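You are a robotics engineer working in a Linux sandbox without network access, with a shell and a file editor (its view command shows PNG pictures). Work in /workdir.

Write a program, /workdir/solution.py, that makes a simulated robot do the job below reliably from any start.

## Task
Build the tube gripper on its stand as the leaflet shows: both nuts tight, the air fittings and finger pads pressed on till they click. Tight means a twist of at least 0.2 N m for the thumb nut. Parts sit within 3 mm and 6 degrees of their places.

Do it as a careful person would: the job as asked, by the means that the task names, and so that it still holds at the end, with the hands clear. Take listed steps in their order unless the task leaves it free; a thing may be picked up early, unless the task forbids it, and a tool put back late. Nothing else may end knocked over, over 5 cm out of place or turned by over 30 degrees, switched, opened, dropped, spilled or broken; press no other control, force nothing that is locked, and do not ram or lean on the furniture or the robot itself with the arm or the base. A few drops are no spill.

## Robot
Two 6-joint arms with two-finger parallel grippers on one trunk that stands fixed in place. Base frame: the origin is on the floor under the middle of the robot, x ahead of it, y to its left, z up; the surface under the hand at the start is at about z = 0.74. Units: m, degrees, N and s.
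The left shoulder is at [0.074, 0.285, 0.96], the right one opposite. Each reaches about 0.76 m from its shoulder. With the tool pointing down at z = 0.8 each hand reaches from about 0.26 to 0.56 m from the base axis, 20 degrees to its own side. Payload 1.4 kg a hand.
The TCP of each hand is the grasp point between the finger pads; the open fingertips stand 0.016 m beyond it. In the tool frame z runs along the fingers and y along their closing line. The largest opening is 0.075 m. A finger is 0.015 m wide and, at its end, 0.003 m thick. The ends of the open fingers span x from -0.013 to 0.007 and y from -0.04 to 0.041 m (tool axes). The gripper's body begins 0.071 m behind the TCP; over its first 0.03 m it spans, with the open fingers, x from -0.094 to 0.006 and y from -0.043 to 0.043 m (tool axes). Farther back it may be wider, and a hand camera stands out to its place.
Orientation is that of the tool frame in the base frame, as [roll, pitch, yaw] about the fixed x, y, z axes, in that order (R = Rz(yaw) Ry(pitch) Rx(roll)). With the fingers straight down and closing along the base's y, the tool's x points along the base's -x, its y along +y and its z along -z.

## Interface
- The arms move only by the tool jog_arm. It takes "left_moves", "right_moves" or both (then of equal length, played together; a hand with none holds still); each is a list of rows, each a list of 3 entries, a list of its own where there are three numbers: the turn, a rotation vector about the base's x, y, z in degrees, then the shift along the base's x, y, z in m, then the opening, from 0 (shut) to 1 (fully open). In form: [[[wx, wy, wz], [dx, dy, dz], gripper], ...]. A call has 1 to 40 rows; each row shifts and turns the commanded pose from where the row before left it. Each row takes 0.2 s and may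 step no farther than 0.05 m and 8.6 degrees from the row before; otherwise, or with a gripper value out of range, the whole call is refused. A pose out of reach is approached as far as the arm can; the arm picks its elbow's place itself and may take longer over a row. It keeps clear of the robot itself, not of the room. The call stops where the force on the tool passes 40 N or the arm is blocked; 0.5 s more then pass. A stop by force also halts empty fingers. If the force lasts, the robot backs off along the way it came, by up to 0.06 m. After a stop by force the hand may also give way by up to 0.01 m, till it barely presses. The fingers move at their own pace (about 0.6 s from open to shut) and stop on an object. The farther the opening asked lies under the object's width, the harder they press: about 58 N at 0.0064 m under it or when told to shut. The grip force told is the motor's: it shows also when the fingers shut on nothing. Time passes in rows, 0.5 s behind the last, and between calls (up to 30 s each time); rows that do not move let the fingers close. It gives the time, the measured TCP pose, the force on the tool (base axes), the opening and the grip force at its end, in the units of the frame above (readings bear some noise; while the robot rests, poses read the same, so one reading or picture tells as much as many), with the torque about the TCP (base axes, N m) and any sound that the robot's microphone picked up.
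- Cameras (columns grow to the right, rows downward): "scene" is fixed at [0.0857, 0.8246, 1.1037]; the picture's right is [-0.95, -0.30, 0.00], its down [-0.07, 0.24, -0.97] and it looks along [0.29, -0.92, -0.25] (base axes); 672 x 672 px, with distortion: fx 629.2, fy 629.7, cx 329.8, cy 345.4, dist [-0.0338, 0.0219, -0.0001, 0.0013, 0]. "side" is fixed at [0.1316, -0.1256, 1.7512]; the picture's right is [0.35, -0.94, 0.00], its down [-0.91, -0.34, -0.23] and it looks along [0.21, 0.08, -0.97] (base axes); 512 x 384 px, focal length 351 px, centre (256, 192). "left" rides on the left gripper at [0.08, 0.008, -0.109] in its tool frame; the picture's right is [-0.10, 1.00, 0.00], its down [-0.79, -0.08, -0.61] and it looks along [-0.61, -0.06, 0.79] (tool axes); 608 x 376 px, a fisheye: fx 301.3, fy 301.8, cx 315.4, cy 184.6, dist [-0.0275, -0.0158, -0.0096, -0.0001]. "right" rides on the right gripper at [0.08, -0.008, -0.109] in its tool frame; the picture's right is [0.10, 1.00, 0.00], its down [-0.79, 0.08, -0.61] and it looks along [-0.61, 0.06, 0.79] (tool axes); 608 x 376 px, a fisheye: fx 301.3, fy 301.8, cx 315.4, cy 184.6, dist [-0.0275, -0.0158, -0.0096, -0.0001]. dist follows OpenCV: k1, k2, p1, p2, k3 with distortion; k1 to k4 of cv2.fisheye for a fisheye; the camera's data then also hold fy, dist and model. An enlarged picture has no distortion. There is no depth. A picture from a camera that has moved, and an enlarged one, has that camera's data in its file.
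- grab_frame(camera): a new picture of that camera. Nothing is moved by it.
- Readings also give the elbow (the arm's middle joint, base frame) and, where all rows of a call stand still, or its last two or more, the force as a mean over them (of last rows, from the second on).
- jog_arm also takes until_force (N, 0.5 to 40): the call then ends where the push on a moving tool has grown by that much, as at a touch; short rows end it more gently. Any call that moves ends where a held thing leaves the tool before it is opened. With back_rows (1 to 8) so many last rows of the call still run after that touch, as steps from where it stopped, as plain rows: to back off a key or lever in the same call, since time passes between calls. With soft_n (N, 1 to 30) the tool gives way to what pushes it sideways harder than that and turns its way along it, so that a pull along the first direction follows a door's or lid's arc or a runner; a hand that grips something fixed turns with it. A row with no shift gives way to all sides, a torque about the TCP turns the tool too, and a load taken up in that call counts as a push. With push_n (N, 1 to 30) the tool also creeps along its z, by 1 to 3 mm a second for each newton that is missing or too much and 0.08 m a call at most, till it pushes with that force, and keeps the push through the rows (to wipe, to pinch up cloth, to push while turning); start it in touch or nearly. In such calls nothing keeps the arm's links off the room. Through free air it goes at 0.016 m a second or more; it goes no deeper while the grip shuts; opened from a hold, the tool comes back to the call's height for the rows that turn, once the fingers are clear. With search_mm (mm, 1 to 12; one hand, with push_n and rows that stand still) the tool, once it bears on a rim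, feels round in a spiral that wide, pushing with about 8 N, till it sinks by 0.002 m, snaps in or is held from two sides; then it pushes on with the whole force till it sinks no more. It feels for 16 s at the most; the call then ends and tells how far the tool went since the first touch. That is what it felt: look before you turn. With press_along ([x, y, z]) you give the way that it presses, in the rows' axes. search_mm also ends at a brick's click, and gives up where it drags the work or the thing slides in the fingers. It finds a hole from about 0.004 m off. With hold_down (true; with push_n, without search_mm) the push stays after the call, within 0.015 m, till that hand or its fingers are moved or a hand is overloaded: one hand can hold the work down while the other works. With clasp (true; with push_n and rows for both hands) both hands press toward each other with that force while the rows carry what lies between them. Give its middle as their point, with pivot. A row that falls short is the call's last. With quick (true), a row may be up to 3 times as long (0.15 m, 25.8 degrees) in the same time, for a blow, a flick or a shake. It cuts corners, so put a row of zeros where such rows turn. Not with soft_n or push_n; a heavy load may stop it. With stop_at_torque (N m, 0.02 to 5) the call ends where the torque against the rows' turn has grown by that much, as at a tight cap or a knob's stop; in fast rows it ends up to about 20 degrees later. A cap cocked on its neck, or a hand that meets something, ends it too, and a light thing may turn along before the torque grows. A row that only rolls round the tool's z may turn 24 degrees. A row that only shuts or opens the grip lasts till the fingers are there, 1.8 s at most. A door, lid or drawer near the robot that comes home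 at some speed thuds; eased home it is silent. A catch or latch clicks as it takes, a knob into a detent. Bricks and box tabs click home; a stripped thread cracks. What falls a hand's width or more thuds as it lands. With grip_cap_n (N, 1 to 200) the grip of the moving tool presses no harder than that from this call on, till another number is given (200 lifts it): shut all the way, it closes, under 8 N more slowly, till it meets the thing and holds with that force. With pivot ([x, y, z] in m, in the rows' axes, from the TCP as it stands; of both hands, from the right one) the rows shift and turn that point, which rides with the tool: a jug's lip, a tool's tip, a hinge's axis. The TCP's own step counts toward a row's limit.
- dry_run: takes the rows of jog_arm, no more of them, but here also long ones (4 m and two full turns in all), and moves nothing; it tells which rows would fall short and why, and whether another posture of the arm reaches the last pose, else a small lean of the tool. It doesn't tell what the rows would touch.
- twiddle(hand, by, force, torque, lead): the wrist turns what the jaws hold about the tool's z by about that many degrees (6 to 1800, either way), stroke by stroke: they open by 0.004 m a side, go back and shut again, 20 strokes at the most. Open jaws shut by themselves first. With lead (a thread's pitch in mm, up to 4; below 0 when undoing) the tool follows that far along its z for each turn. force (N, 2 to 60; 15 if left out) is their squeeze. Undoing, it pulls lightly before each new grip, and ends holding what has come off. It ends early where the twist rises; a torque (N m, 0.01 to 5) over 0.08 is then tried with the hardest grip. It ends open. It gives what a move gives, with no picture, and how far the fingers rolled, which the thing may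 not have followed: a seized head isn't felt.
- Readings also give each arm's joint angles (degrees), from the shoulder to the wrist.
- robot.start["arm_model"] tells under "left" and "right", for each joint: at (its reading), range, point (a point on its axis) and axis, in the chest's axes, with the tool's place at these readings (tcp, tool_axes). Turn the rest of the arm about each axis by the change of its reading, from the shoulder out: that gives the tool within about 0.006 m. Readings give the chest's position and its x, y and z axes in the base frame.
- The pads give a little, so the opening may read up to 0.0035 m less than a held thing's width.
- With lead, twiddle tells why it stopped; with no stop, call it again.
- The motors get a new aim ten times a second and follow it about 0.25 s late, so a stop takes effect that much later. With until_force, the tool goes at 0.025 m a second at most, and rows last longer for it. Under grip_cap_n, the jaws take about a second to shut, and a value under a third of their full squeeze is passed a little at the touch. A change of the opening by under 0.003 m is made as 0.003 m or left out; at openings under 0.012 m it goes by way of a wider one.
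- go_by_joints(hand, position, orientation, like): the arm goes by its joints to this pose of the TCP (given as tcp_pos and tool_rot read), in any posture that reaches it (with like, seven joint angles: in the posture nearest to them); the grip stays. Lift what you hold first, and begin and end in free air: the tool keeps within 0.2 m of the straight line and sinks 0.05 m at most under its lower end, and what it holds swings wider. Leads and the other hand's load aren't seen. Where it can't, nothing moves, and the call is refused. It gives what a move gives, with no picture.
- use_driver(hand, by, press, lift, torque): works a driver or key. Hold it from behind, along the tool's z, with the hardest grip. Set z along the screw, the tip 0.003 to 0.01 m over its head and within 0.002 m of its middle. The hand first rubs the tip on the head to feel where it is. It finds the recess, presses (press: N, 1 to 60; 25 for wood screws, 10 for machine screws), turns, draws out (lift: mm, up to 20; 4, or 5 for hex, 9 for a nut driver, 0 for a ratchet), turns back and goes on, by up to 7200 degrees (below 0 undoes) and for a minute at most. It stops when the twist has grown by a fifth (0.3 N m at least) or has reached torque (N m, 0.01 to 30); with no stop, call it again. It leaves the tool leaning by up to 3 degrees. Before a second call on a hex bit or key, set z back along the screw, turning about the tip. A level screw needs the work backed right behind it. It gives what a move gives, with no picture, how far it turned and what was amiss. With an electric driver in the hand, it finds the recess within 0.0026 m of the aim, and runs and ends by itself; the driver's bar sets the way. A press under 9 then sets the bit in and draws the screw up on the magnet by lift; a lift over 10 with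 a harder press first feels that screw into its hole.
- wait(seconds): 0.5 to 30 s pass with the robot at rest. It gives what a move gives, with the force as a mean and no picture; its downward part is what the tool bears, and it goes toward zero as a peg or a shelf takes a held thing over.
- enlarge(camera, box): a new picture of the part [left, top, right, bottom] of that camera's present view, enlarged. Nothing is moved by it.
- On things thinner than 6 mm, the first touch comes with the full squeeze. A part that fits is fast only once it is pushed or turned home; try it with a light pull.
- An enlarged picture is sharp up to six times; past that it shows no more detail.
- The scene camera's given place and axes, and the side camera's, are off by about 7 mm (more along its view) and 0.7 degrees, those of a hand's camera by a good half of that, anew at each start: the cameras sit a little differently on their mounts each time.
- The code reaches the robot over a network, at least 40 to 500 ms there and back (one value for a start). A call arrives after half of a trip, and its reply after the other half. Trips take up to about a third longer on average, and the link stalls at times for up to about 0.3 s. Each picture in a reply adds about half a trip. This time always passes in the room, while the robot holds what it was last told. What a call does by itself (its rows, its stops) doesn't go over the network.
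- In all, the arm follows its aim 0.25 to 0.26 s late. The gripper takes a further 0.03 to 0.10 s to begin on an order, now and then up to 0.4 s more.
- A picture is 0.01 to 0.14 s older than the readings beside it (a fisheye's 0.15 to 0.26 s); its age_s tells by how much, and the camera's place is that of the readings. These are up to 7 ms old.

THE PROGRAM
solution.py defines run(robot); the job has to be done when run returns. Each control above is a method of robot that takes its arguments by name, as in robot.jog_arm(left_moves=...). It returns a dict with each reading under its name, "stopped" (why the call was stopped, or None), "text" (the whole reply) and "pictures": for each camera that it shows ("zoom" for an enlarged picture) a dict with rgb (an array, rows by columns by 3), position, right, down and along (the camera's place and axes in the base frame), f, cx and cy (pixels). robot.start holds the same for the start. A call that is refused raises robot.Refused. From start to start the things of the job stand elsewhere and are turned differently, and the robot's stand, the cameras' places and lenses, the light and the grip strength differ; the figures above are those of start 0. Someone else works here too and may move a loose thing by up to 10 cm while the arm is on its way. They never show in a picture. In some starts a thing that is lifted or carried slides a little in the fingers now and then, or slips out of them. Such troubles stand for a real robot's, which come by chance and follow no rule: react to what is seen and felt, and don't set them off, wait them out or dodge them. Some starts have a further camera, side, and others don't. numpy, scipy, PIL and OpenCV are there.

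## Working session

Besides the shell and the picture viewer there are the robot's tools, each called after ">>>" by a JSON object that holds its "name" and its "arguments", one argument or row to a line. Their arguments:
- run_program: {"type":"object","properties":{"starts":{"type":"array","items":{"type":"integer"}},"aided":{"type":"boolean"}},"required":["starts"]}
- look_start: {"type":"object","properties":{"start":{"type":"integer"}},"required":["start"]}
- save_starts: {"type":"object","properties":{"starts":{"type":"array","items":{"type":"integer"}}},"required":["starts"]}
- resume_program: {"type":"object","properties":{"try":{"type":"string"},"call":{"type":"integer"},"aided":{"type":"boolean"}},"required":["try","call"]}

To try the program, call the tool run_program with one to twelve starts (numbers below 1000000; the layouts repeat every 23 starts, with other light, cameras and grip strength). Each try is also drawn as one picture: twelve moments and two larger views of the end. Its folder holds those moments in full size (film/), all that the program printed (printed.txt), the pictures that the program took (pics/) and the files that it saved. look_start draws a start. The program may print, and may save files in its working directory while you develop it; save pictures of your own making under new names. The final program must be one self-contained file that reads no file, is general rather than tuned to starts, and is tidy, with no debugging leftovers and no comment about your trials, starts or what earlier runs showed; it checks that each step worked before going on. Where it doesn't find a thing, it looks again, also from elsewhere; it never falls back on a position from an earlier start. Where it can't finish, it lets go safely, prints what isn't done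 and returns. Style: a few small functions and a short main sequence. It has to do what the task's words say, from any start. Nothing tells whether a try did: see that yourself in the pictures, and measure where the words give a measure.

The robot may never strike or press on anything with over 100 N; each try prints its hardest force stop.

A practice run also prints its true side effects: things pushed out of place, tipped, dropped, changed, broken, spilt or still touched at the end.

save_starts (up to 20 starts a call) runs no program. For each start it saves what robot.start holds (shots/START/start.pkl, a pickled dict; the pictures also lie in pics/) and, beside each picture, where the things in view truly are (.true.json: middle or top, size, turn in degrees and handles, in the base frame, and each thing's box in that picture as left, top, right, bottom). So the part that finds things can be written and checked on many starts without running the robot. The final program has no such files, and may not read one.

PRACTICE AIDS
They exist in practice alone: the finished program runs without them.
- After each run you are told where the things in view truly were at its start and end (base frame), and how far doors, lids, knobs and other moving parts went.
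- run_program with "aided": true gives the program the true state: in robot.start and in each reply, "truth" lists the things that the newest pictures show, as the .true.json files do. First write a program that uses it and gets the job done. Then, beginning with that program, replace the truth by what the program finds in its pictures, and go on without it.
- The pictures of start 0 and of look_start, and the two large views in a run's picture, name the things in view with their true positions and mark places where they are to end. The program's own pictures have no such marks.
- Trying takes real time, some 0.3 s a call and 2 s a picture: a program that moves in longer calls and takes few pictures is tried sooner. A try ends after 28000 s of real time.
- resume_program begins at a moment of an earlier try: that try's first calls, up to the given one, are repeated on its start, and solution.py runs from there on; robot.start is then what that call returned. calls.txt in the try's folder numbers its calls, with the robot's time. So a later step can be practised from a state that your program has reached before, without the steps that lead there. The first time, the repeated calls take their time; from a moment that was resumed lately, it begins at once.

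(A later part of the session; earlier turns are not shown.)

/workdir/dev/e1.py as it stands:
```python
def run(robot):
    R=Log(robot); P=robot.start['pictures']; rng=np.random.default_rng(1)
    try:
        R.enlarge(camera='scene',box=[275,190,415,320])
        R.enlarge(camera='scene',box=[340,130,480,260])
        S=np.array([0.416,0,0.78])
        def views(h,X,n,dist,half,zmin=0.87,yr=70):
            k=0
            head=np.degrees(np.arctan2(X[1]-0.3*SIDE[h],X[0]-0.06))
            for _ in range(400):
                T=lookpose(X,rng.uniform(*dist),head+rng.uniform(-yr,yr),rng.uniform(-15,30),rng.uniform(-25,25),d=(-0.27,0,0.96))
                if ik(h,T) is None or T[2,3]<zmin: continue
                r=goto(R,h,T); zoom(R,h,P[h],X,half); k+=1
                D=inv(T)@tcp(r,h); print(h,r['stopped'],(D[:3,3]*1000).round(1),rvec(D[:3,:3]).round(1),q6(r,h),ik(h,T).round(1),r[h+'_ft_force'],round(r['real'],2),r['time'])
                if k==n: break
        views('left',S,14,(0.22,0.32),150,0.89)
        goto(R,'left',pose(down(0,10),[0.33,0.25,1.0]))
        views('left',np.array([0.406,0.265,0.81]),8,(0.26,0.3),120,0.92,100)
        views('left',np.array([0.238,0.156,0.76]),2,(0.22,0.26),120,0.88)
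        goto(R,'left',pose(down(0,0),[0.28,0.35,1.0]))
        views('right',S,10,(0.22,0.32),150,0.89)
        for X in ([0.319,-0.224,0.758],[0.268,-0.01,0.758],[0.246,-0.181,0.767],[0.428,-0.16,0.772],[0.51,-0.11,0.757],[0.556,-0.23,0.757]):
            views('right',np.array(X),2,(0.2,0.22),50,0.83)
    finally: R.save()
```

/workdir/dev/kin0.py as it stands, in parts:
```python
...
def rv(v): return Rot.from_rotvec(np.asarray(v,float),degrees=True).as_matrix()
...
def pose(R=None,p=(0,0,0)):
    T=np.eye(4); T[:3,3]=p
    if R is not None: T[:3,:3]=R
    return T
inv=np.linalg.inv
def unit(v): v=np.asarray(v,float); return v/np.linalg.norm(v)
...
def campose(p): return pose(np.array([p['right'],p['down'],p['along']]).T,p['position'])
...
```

>>> {"name": "run_program", "arguments": {
  "starts": [0],
  "aided": true
}}

```text
start 0: the program ran to its end; ended at 130 s after 96 calls; force stops 0; side effects: none; picture: runs/004_start0/film.png
truly, at the start (base frame, m): gripper stand middle [0.416, 0.0, 0.782], turned -89.0 degrees; spacer plate middle [0.238, 0.156, 0.756], turned -87.0 degrees; gripper body middle [0.406, 0.265, 0.81], turned -9.0 degrees; dowel pin middle [0.244, -0.126, 0.766], turned -75.0 degrees; jaw sensor middle [0.427, -0.135, 0.772], turned -89.0 degrees; gripper finger middle [0.456, -0.218, 0.767], turned 114.0 degrees; dowel pin middle [0.472, -0.125, 0.766], turned -111.0 degrees; jaw sensor middle [0.428, -0.18, 0.772], turned -89.0 degrees; gripper finger middle [0.246, -0.181, 0.767], turned 126.0 degrees; thumb nut middle [0.562, -0.2, 0.752], turned 111.0 degrees; red air fitting middle [0.518, 0.017, 0.757], turned -127.0 degrees; finger pad middle [0.319, -0.224, 0.758], turned 30.0 degrees; thumb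 nut middle [0.552, -0.259, 0.758], turned 7.0 degrees; blue air fitting middle [0.508, -0.107, 0.757], turned -63.0 degrees; finger pad middle [0.268, -0.01, 0.758], turned 122.0 degrees; beige kit board middle [0.391, 0.0, 0.752], turned -89.0 degrees
truly, at the end (base frame, m): gripper stand middle [0.416, 0.0, 0.782], turned -89.0 degrees; spacer plate middle [0.238, 0.156, 0.756], turned -87.0 degrees; gripper body middle [0.406, 0.265, 0.81], turned -9.0 degrees; dowel pin middle [0.244, -0.126, 0.766], turned -75.0 degrees; jaw sensor middle [0.427, -0.135, 0.772], turned -89.0 degrees; gripper finger middle [0.456, -0.218, 0.767], turned 114.0 degrees; dowel pin middle [0.472, -0.125, 0.766], turned -111.0 degrees; jaw sensor middle [0.428, -0.18, 0.772], turned -89.0 degrees; gripper finger middle [0.246, -0.181, 0.767], turned 126.0 degrees; thumb nut middle [0.562, -0.2, 0.752], turned 111.0 degrees; red air fitting middle [0.519, 0.016, 0.758], turned -47.0 degrees; finger pad middle [0.319, -0.224, 0.758], turned 29.0 degrees; thumb nut middle [0.552, -0.259, 0.758], turned 7.0 degrees; blue air fitting middle [0.509, -0.106, 0.758], turned 17.0 degrees; finger pad middle [0.278, 0.046, 0.758], turned 131.0 degrees; sample label middle [0.486, -0.385, 0.815], turned -90.0 degrees
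  84.5  54.  111.6 -10. ] [-4.4, -7.0, -2.2] 0.91 80.3
right None [-1.6 -1.4 -0.8] [0.6 0.3 0.5] [ 57.2  29.7  85.8  50.2 110.1 -38.6] [ 57.   29.2  86.5  49.9 109.4 -39.2] [3.6, 3.7, 1.3] 1.22 82.3
right None [-1.1 -2.3  4.7] [-0. -0. -1.] [18.8 34.9 73.5 64.9 65.4 38.3] [18.8 34.8 72.5 66.1 65.4 39.2] [2.1, 1.6, 1.3] 2.17 86.9
right None [-0.5  0.4  0.7] [-0.9  0.2  1. ] [ 53.1  29.   87.3  47.8 102.9 -40.9] [ 53.3  28.2  88.6  46.7 103.5 -41.9] [2.0, 2.2, 1.4] 2.34 91.2
right None [-2.   2.4 -1.3] [ 0.7 -0.6 -0.8] [40.7 32.9 73.5 61.9 99.1 56.7] [40.3 31.8 75.7 60.4 98.2 57.1] [0.8, 0.5, 0.8] 1.85 95.4
right None [ 0.6 -0.5 -4.2] [ 0.1 -0.2  0.7] [40.1 43.9 58.1 67.8 88.9 -6.3] [40.2 44.4 58.1 67.5 88.8 -6.8] [-0.2, -0.1, 0.2] 1.56 98.4
right None [1.8 1.3 0.5] [-0.2  1.1 -0.7] [ 16.1 -13.1 149.3  16.5  86.6 -11.3] [ 15.7 -13.8 149.8  15.7  86.5 -10.9] [3.0, 2.8, -0.3] 1.21 101.1
right None [-1.7 -0.3  1. ] [-0.1 -1.  -0.1] [  5.5   8.8 123.8  42.9  90.7  51.2] [  5.4   9.1 123.3  43.8  89.9  51.3] [-2.9, -0.8, 0.2] 1.7 104.5
right None [ 0.  -1.8 -1.4] [0.1 0.2 1.1] [ 35.7  24.2 109.1  37.2  69.6  19.8] [ 36.1  24.3 109.   36.9  69.6  19.1] [0.1, -1.8, 0.8] 1.31 107.4
right None [-1.   1.1 -1.3] [-0.5  0.1 -0.2] [ 68.6  56.9  58.1  78.9 110.8   7.2] [ 68.6  56.5  59.   78.4 111.3   7.3] [-0.7, -2.7, 1.5] 1.31 110.4
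right None [ 2.   0.9 -0.1] [ 0.3  0.3 -1.1] [ 57.   18.4 119.9  58.3 124.4  72.7] [ 56.7  17.6 120.3  57.9 124.6  73.2] [-1.0, 0.6, -0.5] 2.31 113.6
right None [-1.4  0.3 -1.3] [-0.2 -0.6  0.7] [ 40.7  21.2 111.3  63.9 111.1  70.8] [ 40.7  21.6 111.2  63.9 110.7  70.2] [-4.8, -4.0, -0.6] 0.8 115.3
right None [ 1.7  0.6 -0.1] [0.2 0.1 0.1] [10.5 39.  81.3 58.9 85.4 48.6] [10.3 39.  81.4 58.6 85.4 48.2] [-5.9, -0.9, -0.8] 1.07 117.7
right None [-0.4 -2.3  1.8] [ 0.3  0.4 -0. ] [ 6.9 38.9 81.  57.5 74.1 18.7] [ 7.  38.4 81.2 57.3 73.9 18.9] [-1.9, 0.0, -0.7] 0.87 119.7
right None [-1.9 -0.   0.4] [-0.3  0.3 -0.1] [ 19.7  29.  100.3  24.6  95.4  50.8] [ 20.1  28.7 100.7  24.5  95.9  51.2] [6.7, 1.3, -0.5] 0.97 121.6
right None [-3.2 -1.7 -4.9] [ 0.1 -1.6  0.5] [21.9 68.4 25.2 78.4 87.5 -3.3] [22.1 73.5 16.2 83.8 87.5 -3.7] [-10.5, -3.8, -0.1] 1.46 124.5
right None [7.4 8.6 7.5] [-0.8  2.4 -1.1] [ 20.6  62.5  46.   64.2 111.8  -8.2] [ 20.3  60.5  47.2  62.1 112.2  -8.5] [9.0, 3.9, 0.1] 0.77 126.3
right None [-0.4  4.  -2.3] [ 1.  -1.   0.1] [  9.1  31.7  94.3  30.8 104.5  64.3] [  8.3  31.1  96.1  28.9 103.   63.4] [-0.4, -0.6, -1.2] 1.74 129.8
```

```bash
cd /workdir; cat > dev/mont.py <<'E'
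import sys,cv2,numpy as np
def mont(ims,cols,size,out='/tmp/m.png',labels=None):
    t=[]
    for i,im in enumerate(ims):
        if isinstance(im,str): lab=im.split('/')[-1][:-4]; im=cv2.imread(im)
        else: lab=str(labels[i]) if labels else ''; im=np.ascontiguousarray(im[:,:,::-1])
        s=size/max(im.shape[:2]); im=cv2.resize(im,None,fx=s,fy=s,interpolation=cv2.INTER_AREA if s<1 else cv2.INTER_CUBIC)
        cv2.putText(im,lab,(3,14),0,0.45,(0,255,255),1); t.append(im)
    H=max(i.shape[0] for i in t); W=max(i.shape[1] for i in t)
    rows=-(-len(t)//cols); M=np.zeros((rows*H,cols*W,3),np.uint8)
    for k,im in enumerate(t): M[k//cols*H:k//cols*H+im.shape[0],k%cols*W:k%cols*W+im.shape[1]]=im
    cv2.imwrite(out,M)
if __name__=='__main__': mont(sys.argv[3:],int(sys.argv[1]),int(sys.argv[2]))
E
cd runs/004_start0/pics; ls *zoom.png | tr '\n' ' '; python3 ../../../dev/mont.py 3 500 001_zoom.png 002_zoom.png 004_zoom.png  033_zoom.png 035_zoom.png 037_zoom.png 039_zoom.png 041_zoom.png 043_zoom.png; head -5 ../printed.txt
```

```text
001_zoom.png 002_zoom.png 004_zoom.png 007_zoom.png 009_zoom.png 012_zoom.png 014_zoom.png 016_zoom.png 019_zoom.png 021_zoom.png 023_zoom.png 026_zoom.png 028_zoom.png 030_zoom.png 033_zoom.png 035_zoom.png 039_zoom.png 041_zoom.png 044_zoom.png 047_zoom.png 049_zoom.png 052_zoom.png 054_zoom.png 056_zoom.png 059_zoom.png 061_zoom.png 065_zoom.png 067_zoom.png 069_zoom.png 072_zoom.png 074_zoom.png 076_zoom.png 079_zoom.png 081_zoom.png 084_zoom.png 086_zoom.png 089_zoom.png 091_zoom.png 094_zoom.png 096_zoom.png 099_zoom.png 101_zoom.png 103_zoom.png 106_zoom.png 108_zoom.png 110_zoom.png 113_zoom.png 115_zoom.png left None [-0.7  0.4 -3.2] [-0.4 -0.3 -0.2] [ 35.3  25.9  88.9  44.3  80.4 -12.6] [ 35.3  26.5  88.6  44.4  80.1 -12.9] [2.1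, -2.3, 2.0] 1.34 2.8
left None [-0.4 -2.   1.5] [ 0.2  0.4 -0.1] [ 34.1  35.4  69.   68.2  73.  -71.3] [ 33.8  35.5  68.6  68.3  72.6 -71.6] [-6.1, 3.2, -2.5] 1.49 5.6
left None [-0.1  1.7  1.4] [ 0.3 -0.5  0.4] [ 56.8  28.6  81.   56.8 110.8 -18.5] [ 57.2  28.8  80.6  57.5 111.4 -17.6] [3.0, -2.4, 0.3] 1.29 8.0
left None [-0.3 -0.9  4.5] [-0.5  0.5  0.6] [33.6 29.5 70.9 67.1 84.3 26. ] [33.3 28.4 71.8 66.7 83.9 26.3] [6.4, -5.1, 1.3] 1.74 11.3
left None [ 1.4  0.5 -2.5] [0.1 0.4 0.1] [31.8 22.9 98.8 37.7 86.4 59.3] [31.8 23.4 98.6 37.4 86.9 59.4] [5.9, -3.9, 1.2] 0.96 13.4[ WARN:0@0.093] global loadsave.cpp:275 findDecoder imread_('037_zoom.png'): can't open/read file: check file path/integrity
Traceback (most recent call last):
  File "/workdir/runs/004_start0/pics/../../../dev/mont.py", line 13, in <module>
    if __name__=='__main__': mont(sys.argv[3:],int(sys.argv[1]),int(sys.argv[2]))
                             ~~~~^^^^^^^^^^^^^^^^^^^^^^^^^^^^^^^^^^^^^^^^^^^^^^^^
  File "/workdir/runs/004_start0/pics/../../../dev/mont.py", line 7, in mont
    s=size/max(im.shape[:2]); im=cv2.resize(im,None,fx=s,fy=s,interpolation=cv2.INTER_AREA if s<1 else cv2.INTER_CUBIC)
               ^^^^^^^^
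AttributeError: 'NoneType' object has no attribute 'shape'
```

View /tmp/m.png

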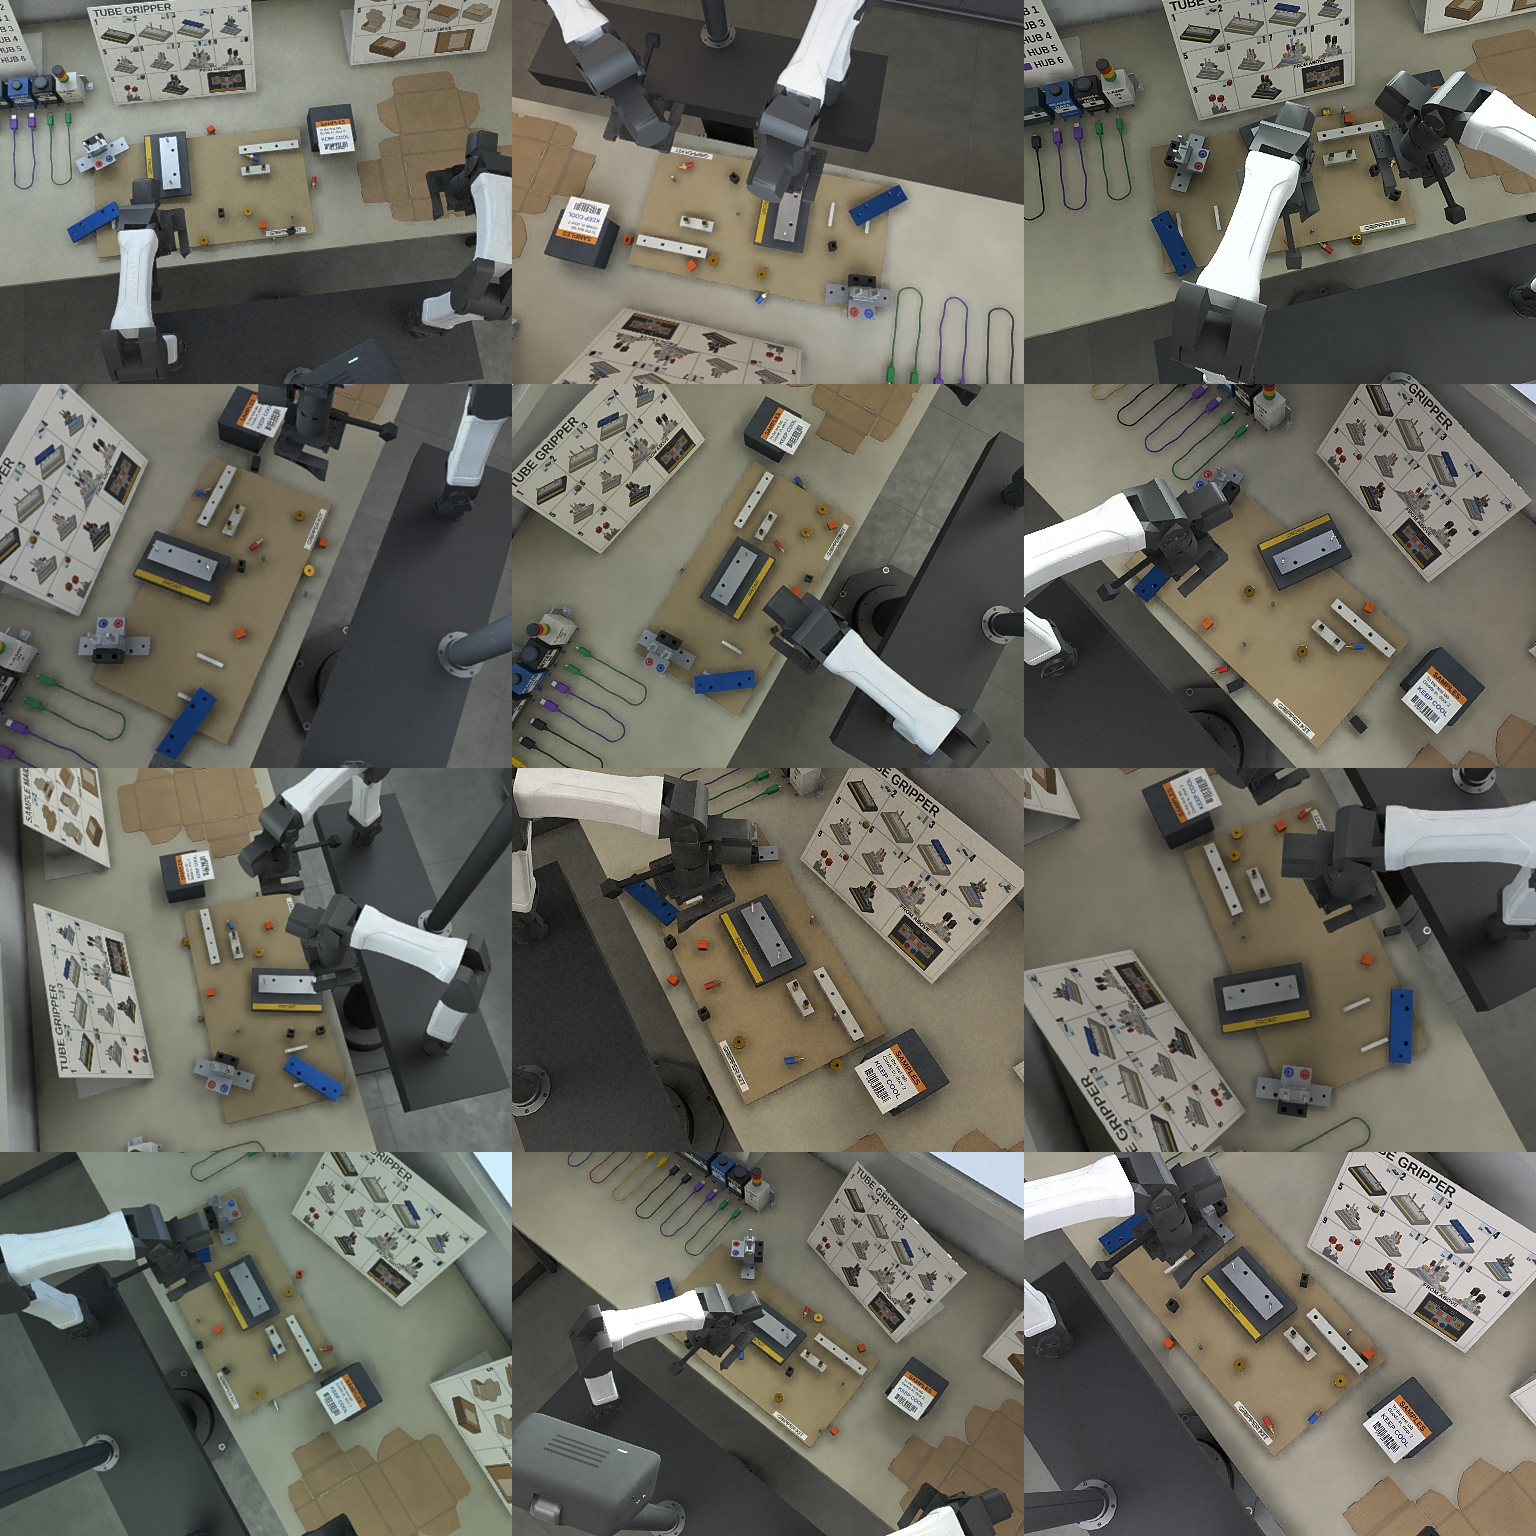

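```bash
cd /workdir/runs/004_start0/pics; rm /tmp/m.png; python3 ../../../dev/mont.py 3 450 001_zoom.png 002_zoom.png 004_zoom.png  039_zoom.png 041_zoom.png 044_zoom.png 047_zoom.png 049_zoom.png 056_zoom.png
```

```text
(no output)
```

View /tmp/m.png

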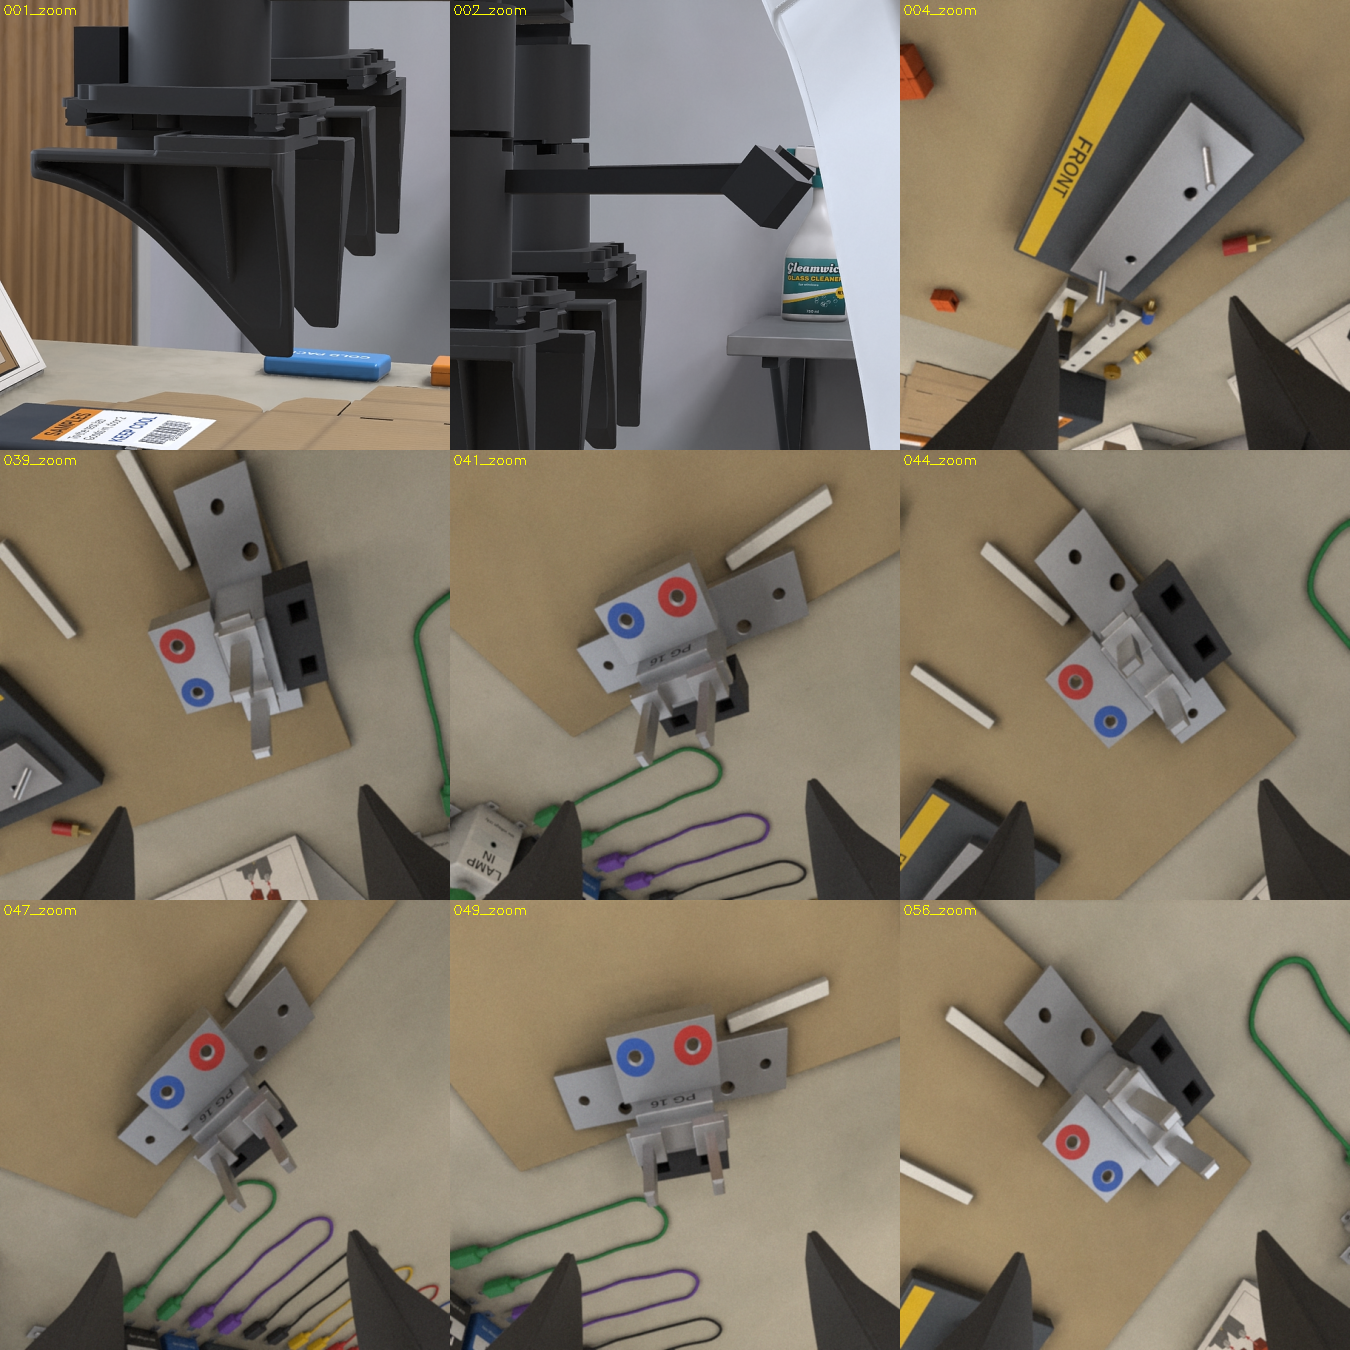

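```bash
cd /workdir/runs/004_start0/pics; rm /tmp/m.png; python3 ../../../dev/mont.py 4 380 089_zoom.png 091_zoom.png 094_zoom.png 096_zoom.png 099_zoom.png 101_zoom.png 103_zoom.png 106_zoom.png 108_zoom.png 110_zoom.png 113_zoom.png 115_zoom.png; cat 089_zoom.json; echo; cat 004_zoom.json; ls | grep true | head -3
```

```text
{"position": [0.1904, -0.2918, 0.9083], "right": [-0.5371, 0.8393, -0.0836], "down": [0.3176, 0.2931, 0.9018], "along": [0.7814, 0.4578, -0.4239], "f": 1522.6, "cx": 300.3, "cy": 918.2, "age_s": 0.217}
{"position": [0.3355, 0.1349, 0.9802], "right": [0.8255, 0.5631, -0.0364], "down": [0.3029, -0.3878, 0.8706], "along": [0.4761, -0.7298, -0.4907], "f": 457.2, "cx": 312.8, "cy": 465.4, "age_s": 0.231}
```

View /tmp/m.png

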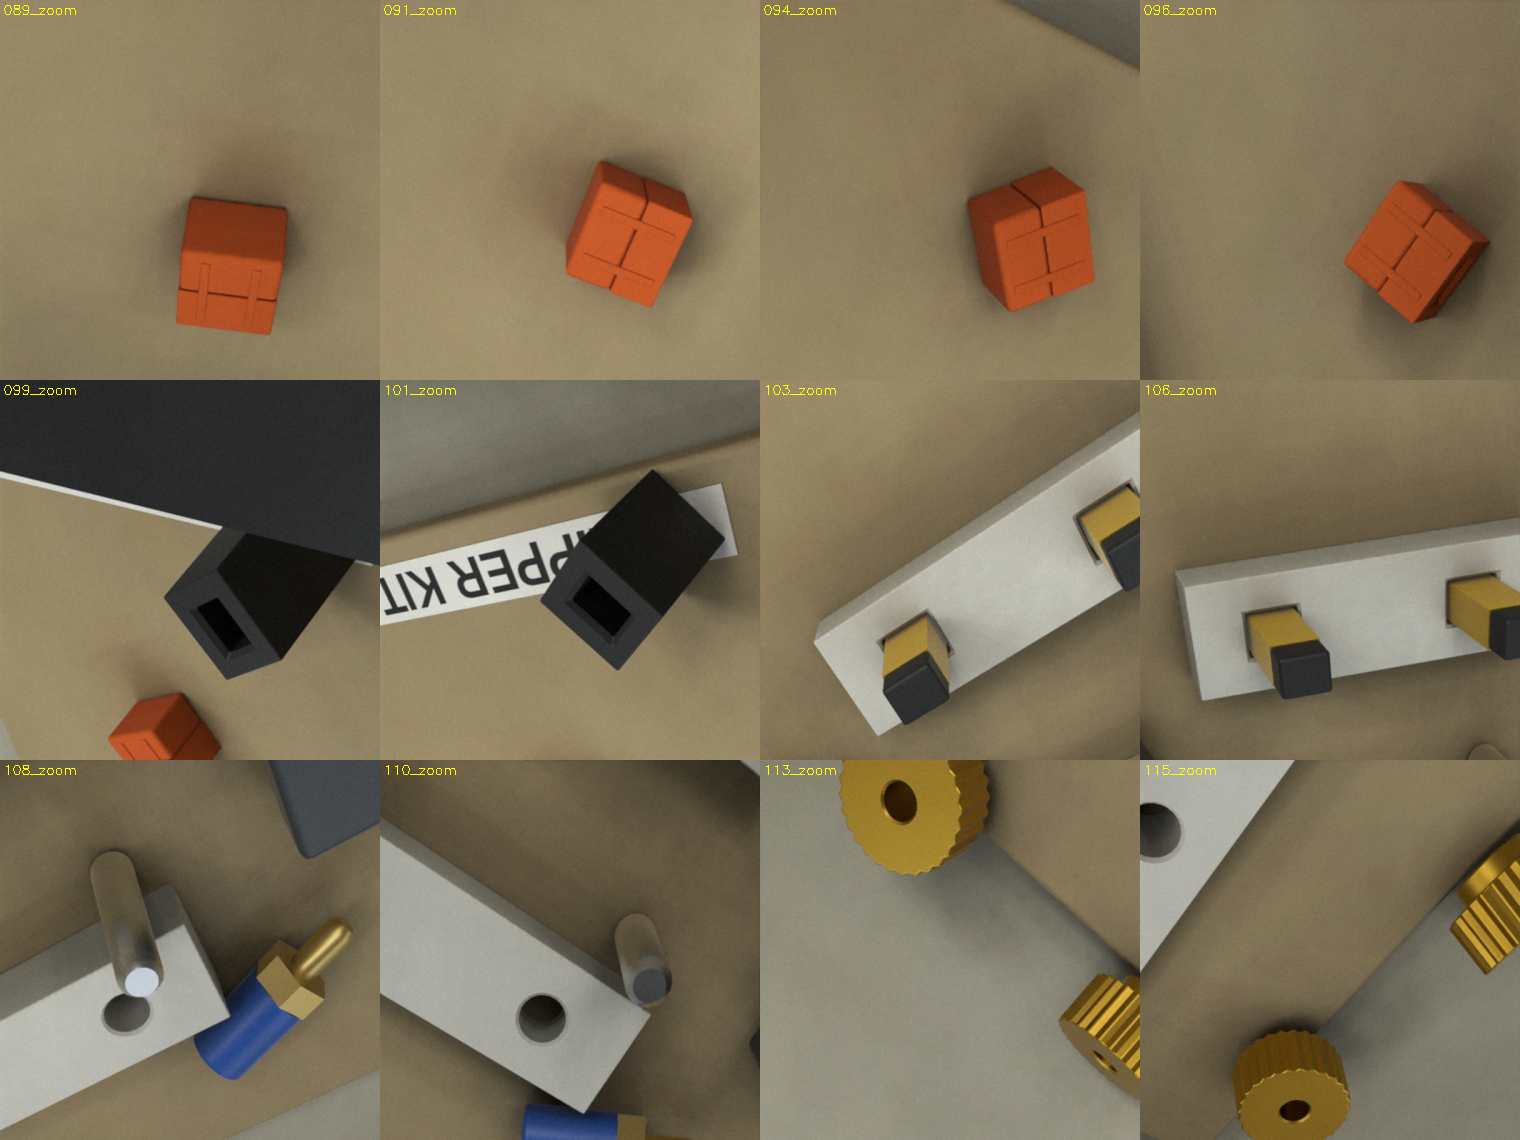

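```bash
cd /workdir/dev && cat > fit0.py <<'E'
from kin0 import *
from scipy.optimize import least_squares
def rect(w,d,x=0,y=0): return np.array([[-w,-d],[w,-d],[w,d],[-w,d]])/2+[x,y]
def ring(dia,x=0,y=0,n=32,a0=0): a=np.arange(n)*2*np.pi/n+a0; return dia/2*np.c_[np.cos(a),np.sin(a)]+[x,y]
class Model:
    """prisms: (outline, z0, z1) in mm; z0==z1 is a flat mark; counts fixed by n"""
    def __init__(s,prisms,step=2.0,counts=None):
        P,D,N1,N2,SM,s.planes=[],[],[],[],[],[]; s.counts=[]; it=iter(counts) if counts else None
        def edge(a,b,n1,n2,sm):
            k=next(it) if it else max(1,int(np.linalg.norm(b-a)/step)); s.counts.append(k)
            t=(np.arange(k)+.5)[:,None]/k
            P.append(a+t*(b-a)); D.append(np.tile(unit(b-a),(k,1))); N1.append(np.tile(n1,(k,1))); N2.append(np.tile(n2,(k,1))); SM.append(np.full(k,sm))
        up=np.array([0,0,1.])
        for o,z0,z1 in prisms:
            e=np.roll(o,-1,0)-o; n=np.c_[e[:,1],-e[:,0],0*e[:,0]]; n/=np.linalg.norm(n,axis=1)[:,None]
            lo=np.c_[o,np.full(len(o),z0)]; hi=np.c_[o,np.full(len(o),z1)]
            for i in range(len(o)):
                j=(i+1)%len(o)
                edge(hi[i],hi[j],up,n[i] if z1>z0 else up,False)
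                if z1>z0: edge(lo[i],lo[j],-up,n[i],False); edge(lo[i],hi[i],n[i-1],n[i],len(o)>8)
            if z1>z0: s.planes.append(np.r_[np.c_[n,(n*lo).sum(1)/1000],[[0,0,1,z1/1000],[0,0,-1,-z0/1000]]])
        s.P=np.vstack(P)/1000; s.D=np.vstack(D); s.N1=np.vstack(N1); s.N2=np.vstack(N2); s.SM=np.hstack(SM)
    def visible(s,eye):
        v=eye-s.P; a=(v*s.N1).sum(1)>0; b=(v*s.N2).sum(1)>0
        idx=np.flatnonzero(np.where(s.SM,a^b,a|b)); return idx[~s.hides(s.P[idx],eye)]
    def hides(s,X,eye):
        h=np.zeros(len(X),bool)
        for pl in s.planes:
            d0=X@pl[:,:3].T-pl[:,3]+2e-4; dd=(eye-X)@pl[:,:3].T; t=-d0/np.where(abs(dd)<1e-12,1e-12,dd)
            h|=np.where(dd<0,t,0).max(1).clip(0)<np.where(dd>=0,t,1).min(1).clip(None,1)
        return h
def xf(T,X): return X@T[:3,:3].T+T[:3,3]
def proj(p,X):
    r=np.hypot(X[:,0],X[:,1])+1e-12
    if p.get('model')=='fisheye':
        t=np.arctan2(r,X[:,2]); k=p['dist']; d=t*(1+k[0]*t**2+k[1]*t**4+k[2]*t**6+k[3]*t**8)/r
    else: d=1/np.maximum(X[:,2],1e-3)
    return np.c_[p['cx']+p['f']*X[:,0]*d,p['cy']+p.get('fy',p['f'])*X[:,1]*d]-0.5
def search(p,m,T,r,mask=None):
    """T: model in camera frame"""
    if 'img' not in p: p['img']=cv2.GaussianBlur(np.log(p['rgb'].astype(np.float32)+20),(0,0),1.0)
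    idx=m.visible(inv(T)[:3,3]); u=proj(p,xf(T,m.P[idx])); t=proj(p,xf(T,m.P[idx]+1e-4*m.D[idx]))-u
    t/=np.linalg.norm(t,axis=1)[:,None]+1e-12; n=np.c_[-t[:,1],t[:,0]]; H,W=p['rgb'].shape[:2]
    ok=(u>3).all(1)&(u[:,0]<W-4)&(u[:,1]<H-4)
    if mask is not None: ok&=~mask[u[:,1].astype(int).clip(0,H-1),u[:,0].astype(int).clip(0,W-1)]
    idx,u,t,n=idx[ok],u[ok],t[ok],n[ok]; k=np.arange(-r-2,r+3); prof=0
    for o in(-2,0,2):
        g=(u[:,None]+k[:,None]*n[:,None]+o*t[:,None]).astype(np.float32); prof=prof+cv2.remap(p['img'],g,None,cv2.INTER_LINEAR,borderMode=cv2.BORDER_REPLICATE)/3
    g=np.linalg.norm(prof[:,2:]-prof[:,:-2],axis=2)/2; k=k[2:-2]; c=g[:,1:-1]
    sc=np.where((c>=g[:,2:])&(c>=g[:,:-2]),np.minimum(c,0.08)+0.1*c,0)*np.exp(-0.5*(k/(0.7*r))**2); j=sc.argmax(1); i=np.arange(len(j))
    a,b,c=g[i,j],g[i,j+1],g[i,j+2]; off=k[j]+np.clip(0.5*(a-c)/(a-2*b+c-1e-9),-.5,.5)
    return idx,u+off[:,None]*n,n,np.clip((b-0.008)/0.03,0,1)*(sc[i,j]>0)
def delta(x): return pose(Rot.from_rotvec(x[:3]).as_matrix(),x[3:6])
def refine(p,m,T,radii=(20,12,8,5,3,3),mask=None):
    for r in radii:
        idx,u,n,w=search(p,m,T,r,mask)
        f=lambda x:((proj(p,xf(T@delta(x),m.P[idx]))-u)*n).sum(1)
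        e=f(np.zeros(6)); J=np.array([(f(d*1e-5)-e)/1e-5 for d in np.eye(6)]).T; x=np.zeros(6)
        for _ in range(8):
            W=w/(1+((e+J@x)/(r/5))**2); x=-np.linalg.solve(J.T@(W[:,None]*J)+np.diag([10,10,10,1e3,1e3,1e3]),J.T@(W*e))
        T=T@delta(x)
    return T,(w*(abs(e+J@x)<1)).mean()
def draw(p,m,T,im=None,col=(0,255,0)):
    im=p['rgb'].copy() if im is None else im
    for x,y in proj(p,xf(T,m.P[m.visible(inv(T)[:3,3])])): 
        if 0<=x<im.shape[1]-1 and 0<=y<im.shape[0]-1: im[int(y+.5),int(x+.5)]=col
    return im
def bundle(pics,Ts,make,par,free,rounds=(6,4,3,3),masks=None):
    par=dict(par); counts=Model(make(par)).counts
    for r in rounds:
        m=Model(make(par),counts=counts); ms=[Model(make({**par,k:par[k]+0.01}),counts=counts) for k in free]
        A=np.eye(len(free))*1.0; b=np.zeros(len(free))
        for i,p in enumerate(pics):
            T=Ts[i]=refine(p,m,Ts[i],(r,r),masks[i] if masks else None)[0]; idx,u,n,w=search(p,m,T,r,masks[i] if masks else None)
            f=lambda T,m:((proj(p,xf(T,m.P[idx]))-u)*n).sum(1); e=f(T,m); W=w/(1+(e/(r/3))**2)
            Jp=np.array([(f(T@delta(d*1e-5),m)-e)/1e-5 for d in np.eye(6)]).T; Jg=np.array([(f(T,k)-e)/0.01 for k in ms]).T
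            K=np.linalg.solve(Jp.T@(W[:,None]*Jp),Jp.T*W); Jr=Jg-Jp@(K@Jg); A+=Jr.T@(W[:,None]*Jr); b+=Jr.T@(W*e)
        for k,d in zip(free,-np.linalg.solve(A,b)): par[k]+=d
    return par
def zooms(run):
    L=pickle.load(open(f'/workdir/runs/{run}/log.pkl','rb')); out=[]; last=L[0][2]
    for n,k,r in L:
        if 'time' in r: last=r
        if n in('enlarge','grab_frame'): out.append((k['camera'],last,list(r['pictures'].values())[0],r))
    return out
E
cat > s1.py <<'E'
from fit0 import *; from mont import mont
Z=zooms('004_start0'); print([ (i,z[0]) for i,z in enumerate(Z)][-24:]); print(Z[5][3].keys(), Z[5][3]['truth'][0] if 'truth' in Z[5][3] else '')
S=[z for z in Z[2:16]+Z[26:36]]
par=dict(h=16,by=18,bw=152,bd=44,bh=12,sx=62,sy=18,dx=40,dy=28,dd=9,yw=180,yd=16,yy=-48,sd=6,top=65,W=190,D=120)
def make(q):
    H=q['h']+q['bh']
    return [(rect(q['W'],q['D']),0,q['h']),(rect(q['bw'],q['bd'],0,q['by']),q['h'],H),(rect(q['yw'],q['yd'],0,q['yy']),q['h'],q['h'])]+[(ring(q['sd'],s*q['sx'],q['sy'],16),H,q['top']) for s in(-1,1)]+[(ring(q['dd'],s*q['dx'],q['dy'],16),H,H) for s in(-1,1)]
m=Model(make(par)); W=pose(rv([0,0,-89]),[0.416,0,0.75]); Ts=[]; ims=[]
for h,r,p,_ in S:
    T=inv(campose(p))@W
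    hsv=cv2.cvtColor(p['rgb'],cv2.COLOR_RGB2HSV); k=cv2.inRange(hsv,(18,170,120),(32,255,255)); k=cv2.morphologyEx(k,cv2.MORPH_CLOSE,np.ones((9,9)))
    c=max(cv2.findContours(k,0,1)[0],key=cv2.contourArea); M=cv2.moments(c); cen=np.array([M['m10'],M['m01']])/M['m00']
    q=cv2.approxPolyDP(cv2.convexHull(c),5,True)[:,0].astype(float)
    X=np.c_[rect(180,16,0,-48),[16]*4]/1000; u=proj(p,xf(T,X)); u+=q.mean(0)-u.mean(0)
    q=q[[np.linalg.norm(q-a,axis=1).argmin() for a in u]]
    x=least_squares(lambda x:np.r_[(proj(p,xf(delta(x)@T,X))-q).ravel(),x[:3]*60,x[3:]*200],np.zeros(6)).x
    T,sc=refine(p,m,delta(x)@T,(25,20,12,8,5)); Ts.append(T); print(round(sc,2),end=' ')
par=bundle([z[2] for z in S],Ts,make,par,[k for k in par if k not in('bw',)],(14,12,10,8,6,4,3,3)); print({k:round(float(v),2) for k,v in par.items()})
m=Model(make(par),0.7); print([round(float(refine(z[2],m,T,(3,))[1]),2) for z,T in zip(S,Ts)])
mont([draw(z[2],m,T) for z,T in list(zip(S,Ts))[1::6]],2,608)
pickle.dump((par,Ts),open('s1.pkl','wb'))
E
python3 s1.py
```

```text
[(24, 'left'), (25, 'left'), (26, 'right'), (27, 'right'), (28, 'right'), (29, 'right'), (30, 'right'), (31, 'right'), (32, 'right'), (33, 'right'), (34, 'right'), (35, 'right'), (36, 'right'), (37, 'right'), (38, 'right'), (39, 'right'), (40, 'right'), (41, 'right'), (42, 'right'), (43, 'right'), (44, 'right'), (45, 'right'), (46, 'right'), (47, 'right')]
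dict_keys(['stopped', 'text', '1.52 times; it has an f, cx and cy of its own', 'truth', 'pictures', 'real']) {'name': 'gripper stand', 'centre': [0.416, 0.0, 0.782], 'size': [0.19, 0.12, 0.065], 'yaw': -89.0, 'tilt': 0, 'foot_top_z': [0.75, 0.815]}
0.52 0.2 0.41 0.39 0.49 0.57 0.55 0.62 0.49 0.55 0.55 0.51 0.43 0.38 0.49 0.44 0.58 0.47 0.44 0.54 0.66 0.63 0.52 0.66 {'h': 15.98, 'by': 12.42, 'bw': 152.0, 'bd': 47.99, 'bh': 9.15, 'sx': 61.83, 'sy': 12.33, 'dx': 36.1, 'dy': 22.87, 'dd': 7.34, 'yw': 180.8, 'yd': 14.63, 'yy': -47.83, 'sd': 2.63, 'top': 61.03, 'W': 188.43, 'D': 117.18}
[0.6, 0.25, 0.84, 0.78, 0.85, 0.83, 0.78, 0.7, 0.78, 0.7, 0.64, 0.73, 0.75, 0.82, 0.67, 0.79, 0.68, 0.65, 0.77, 0.75, 0.65, 0.67, 0.85, 0.72]
```

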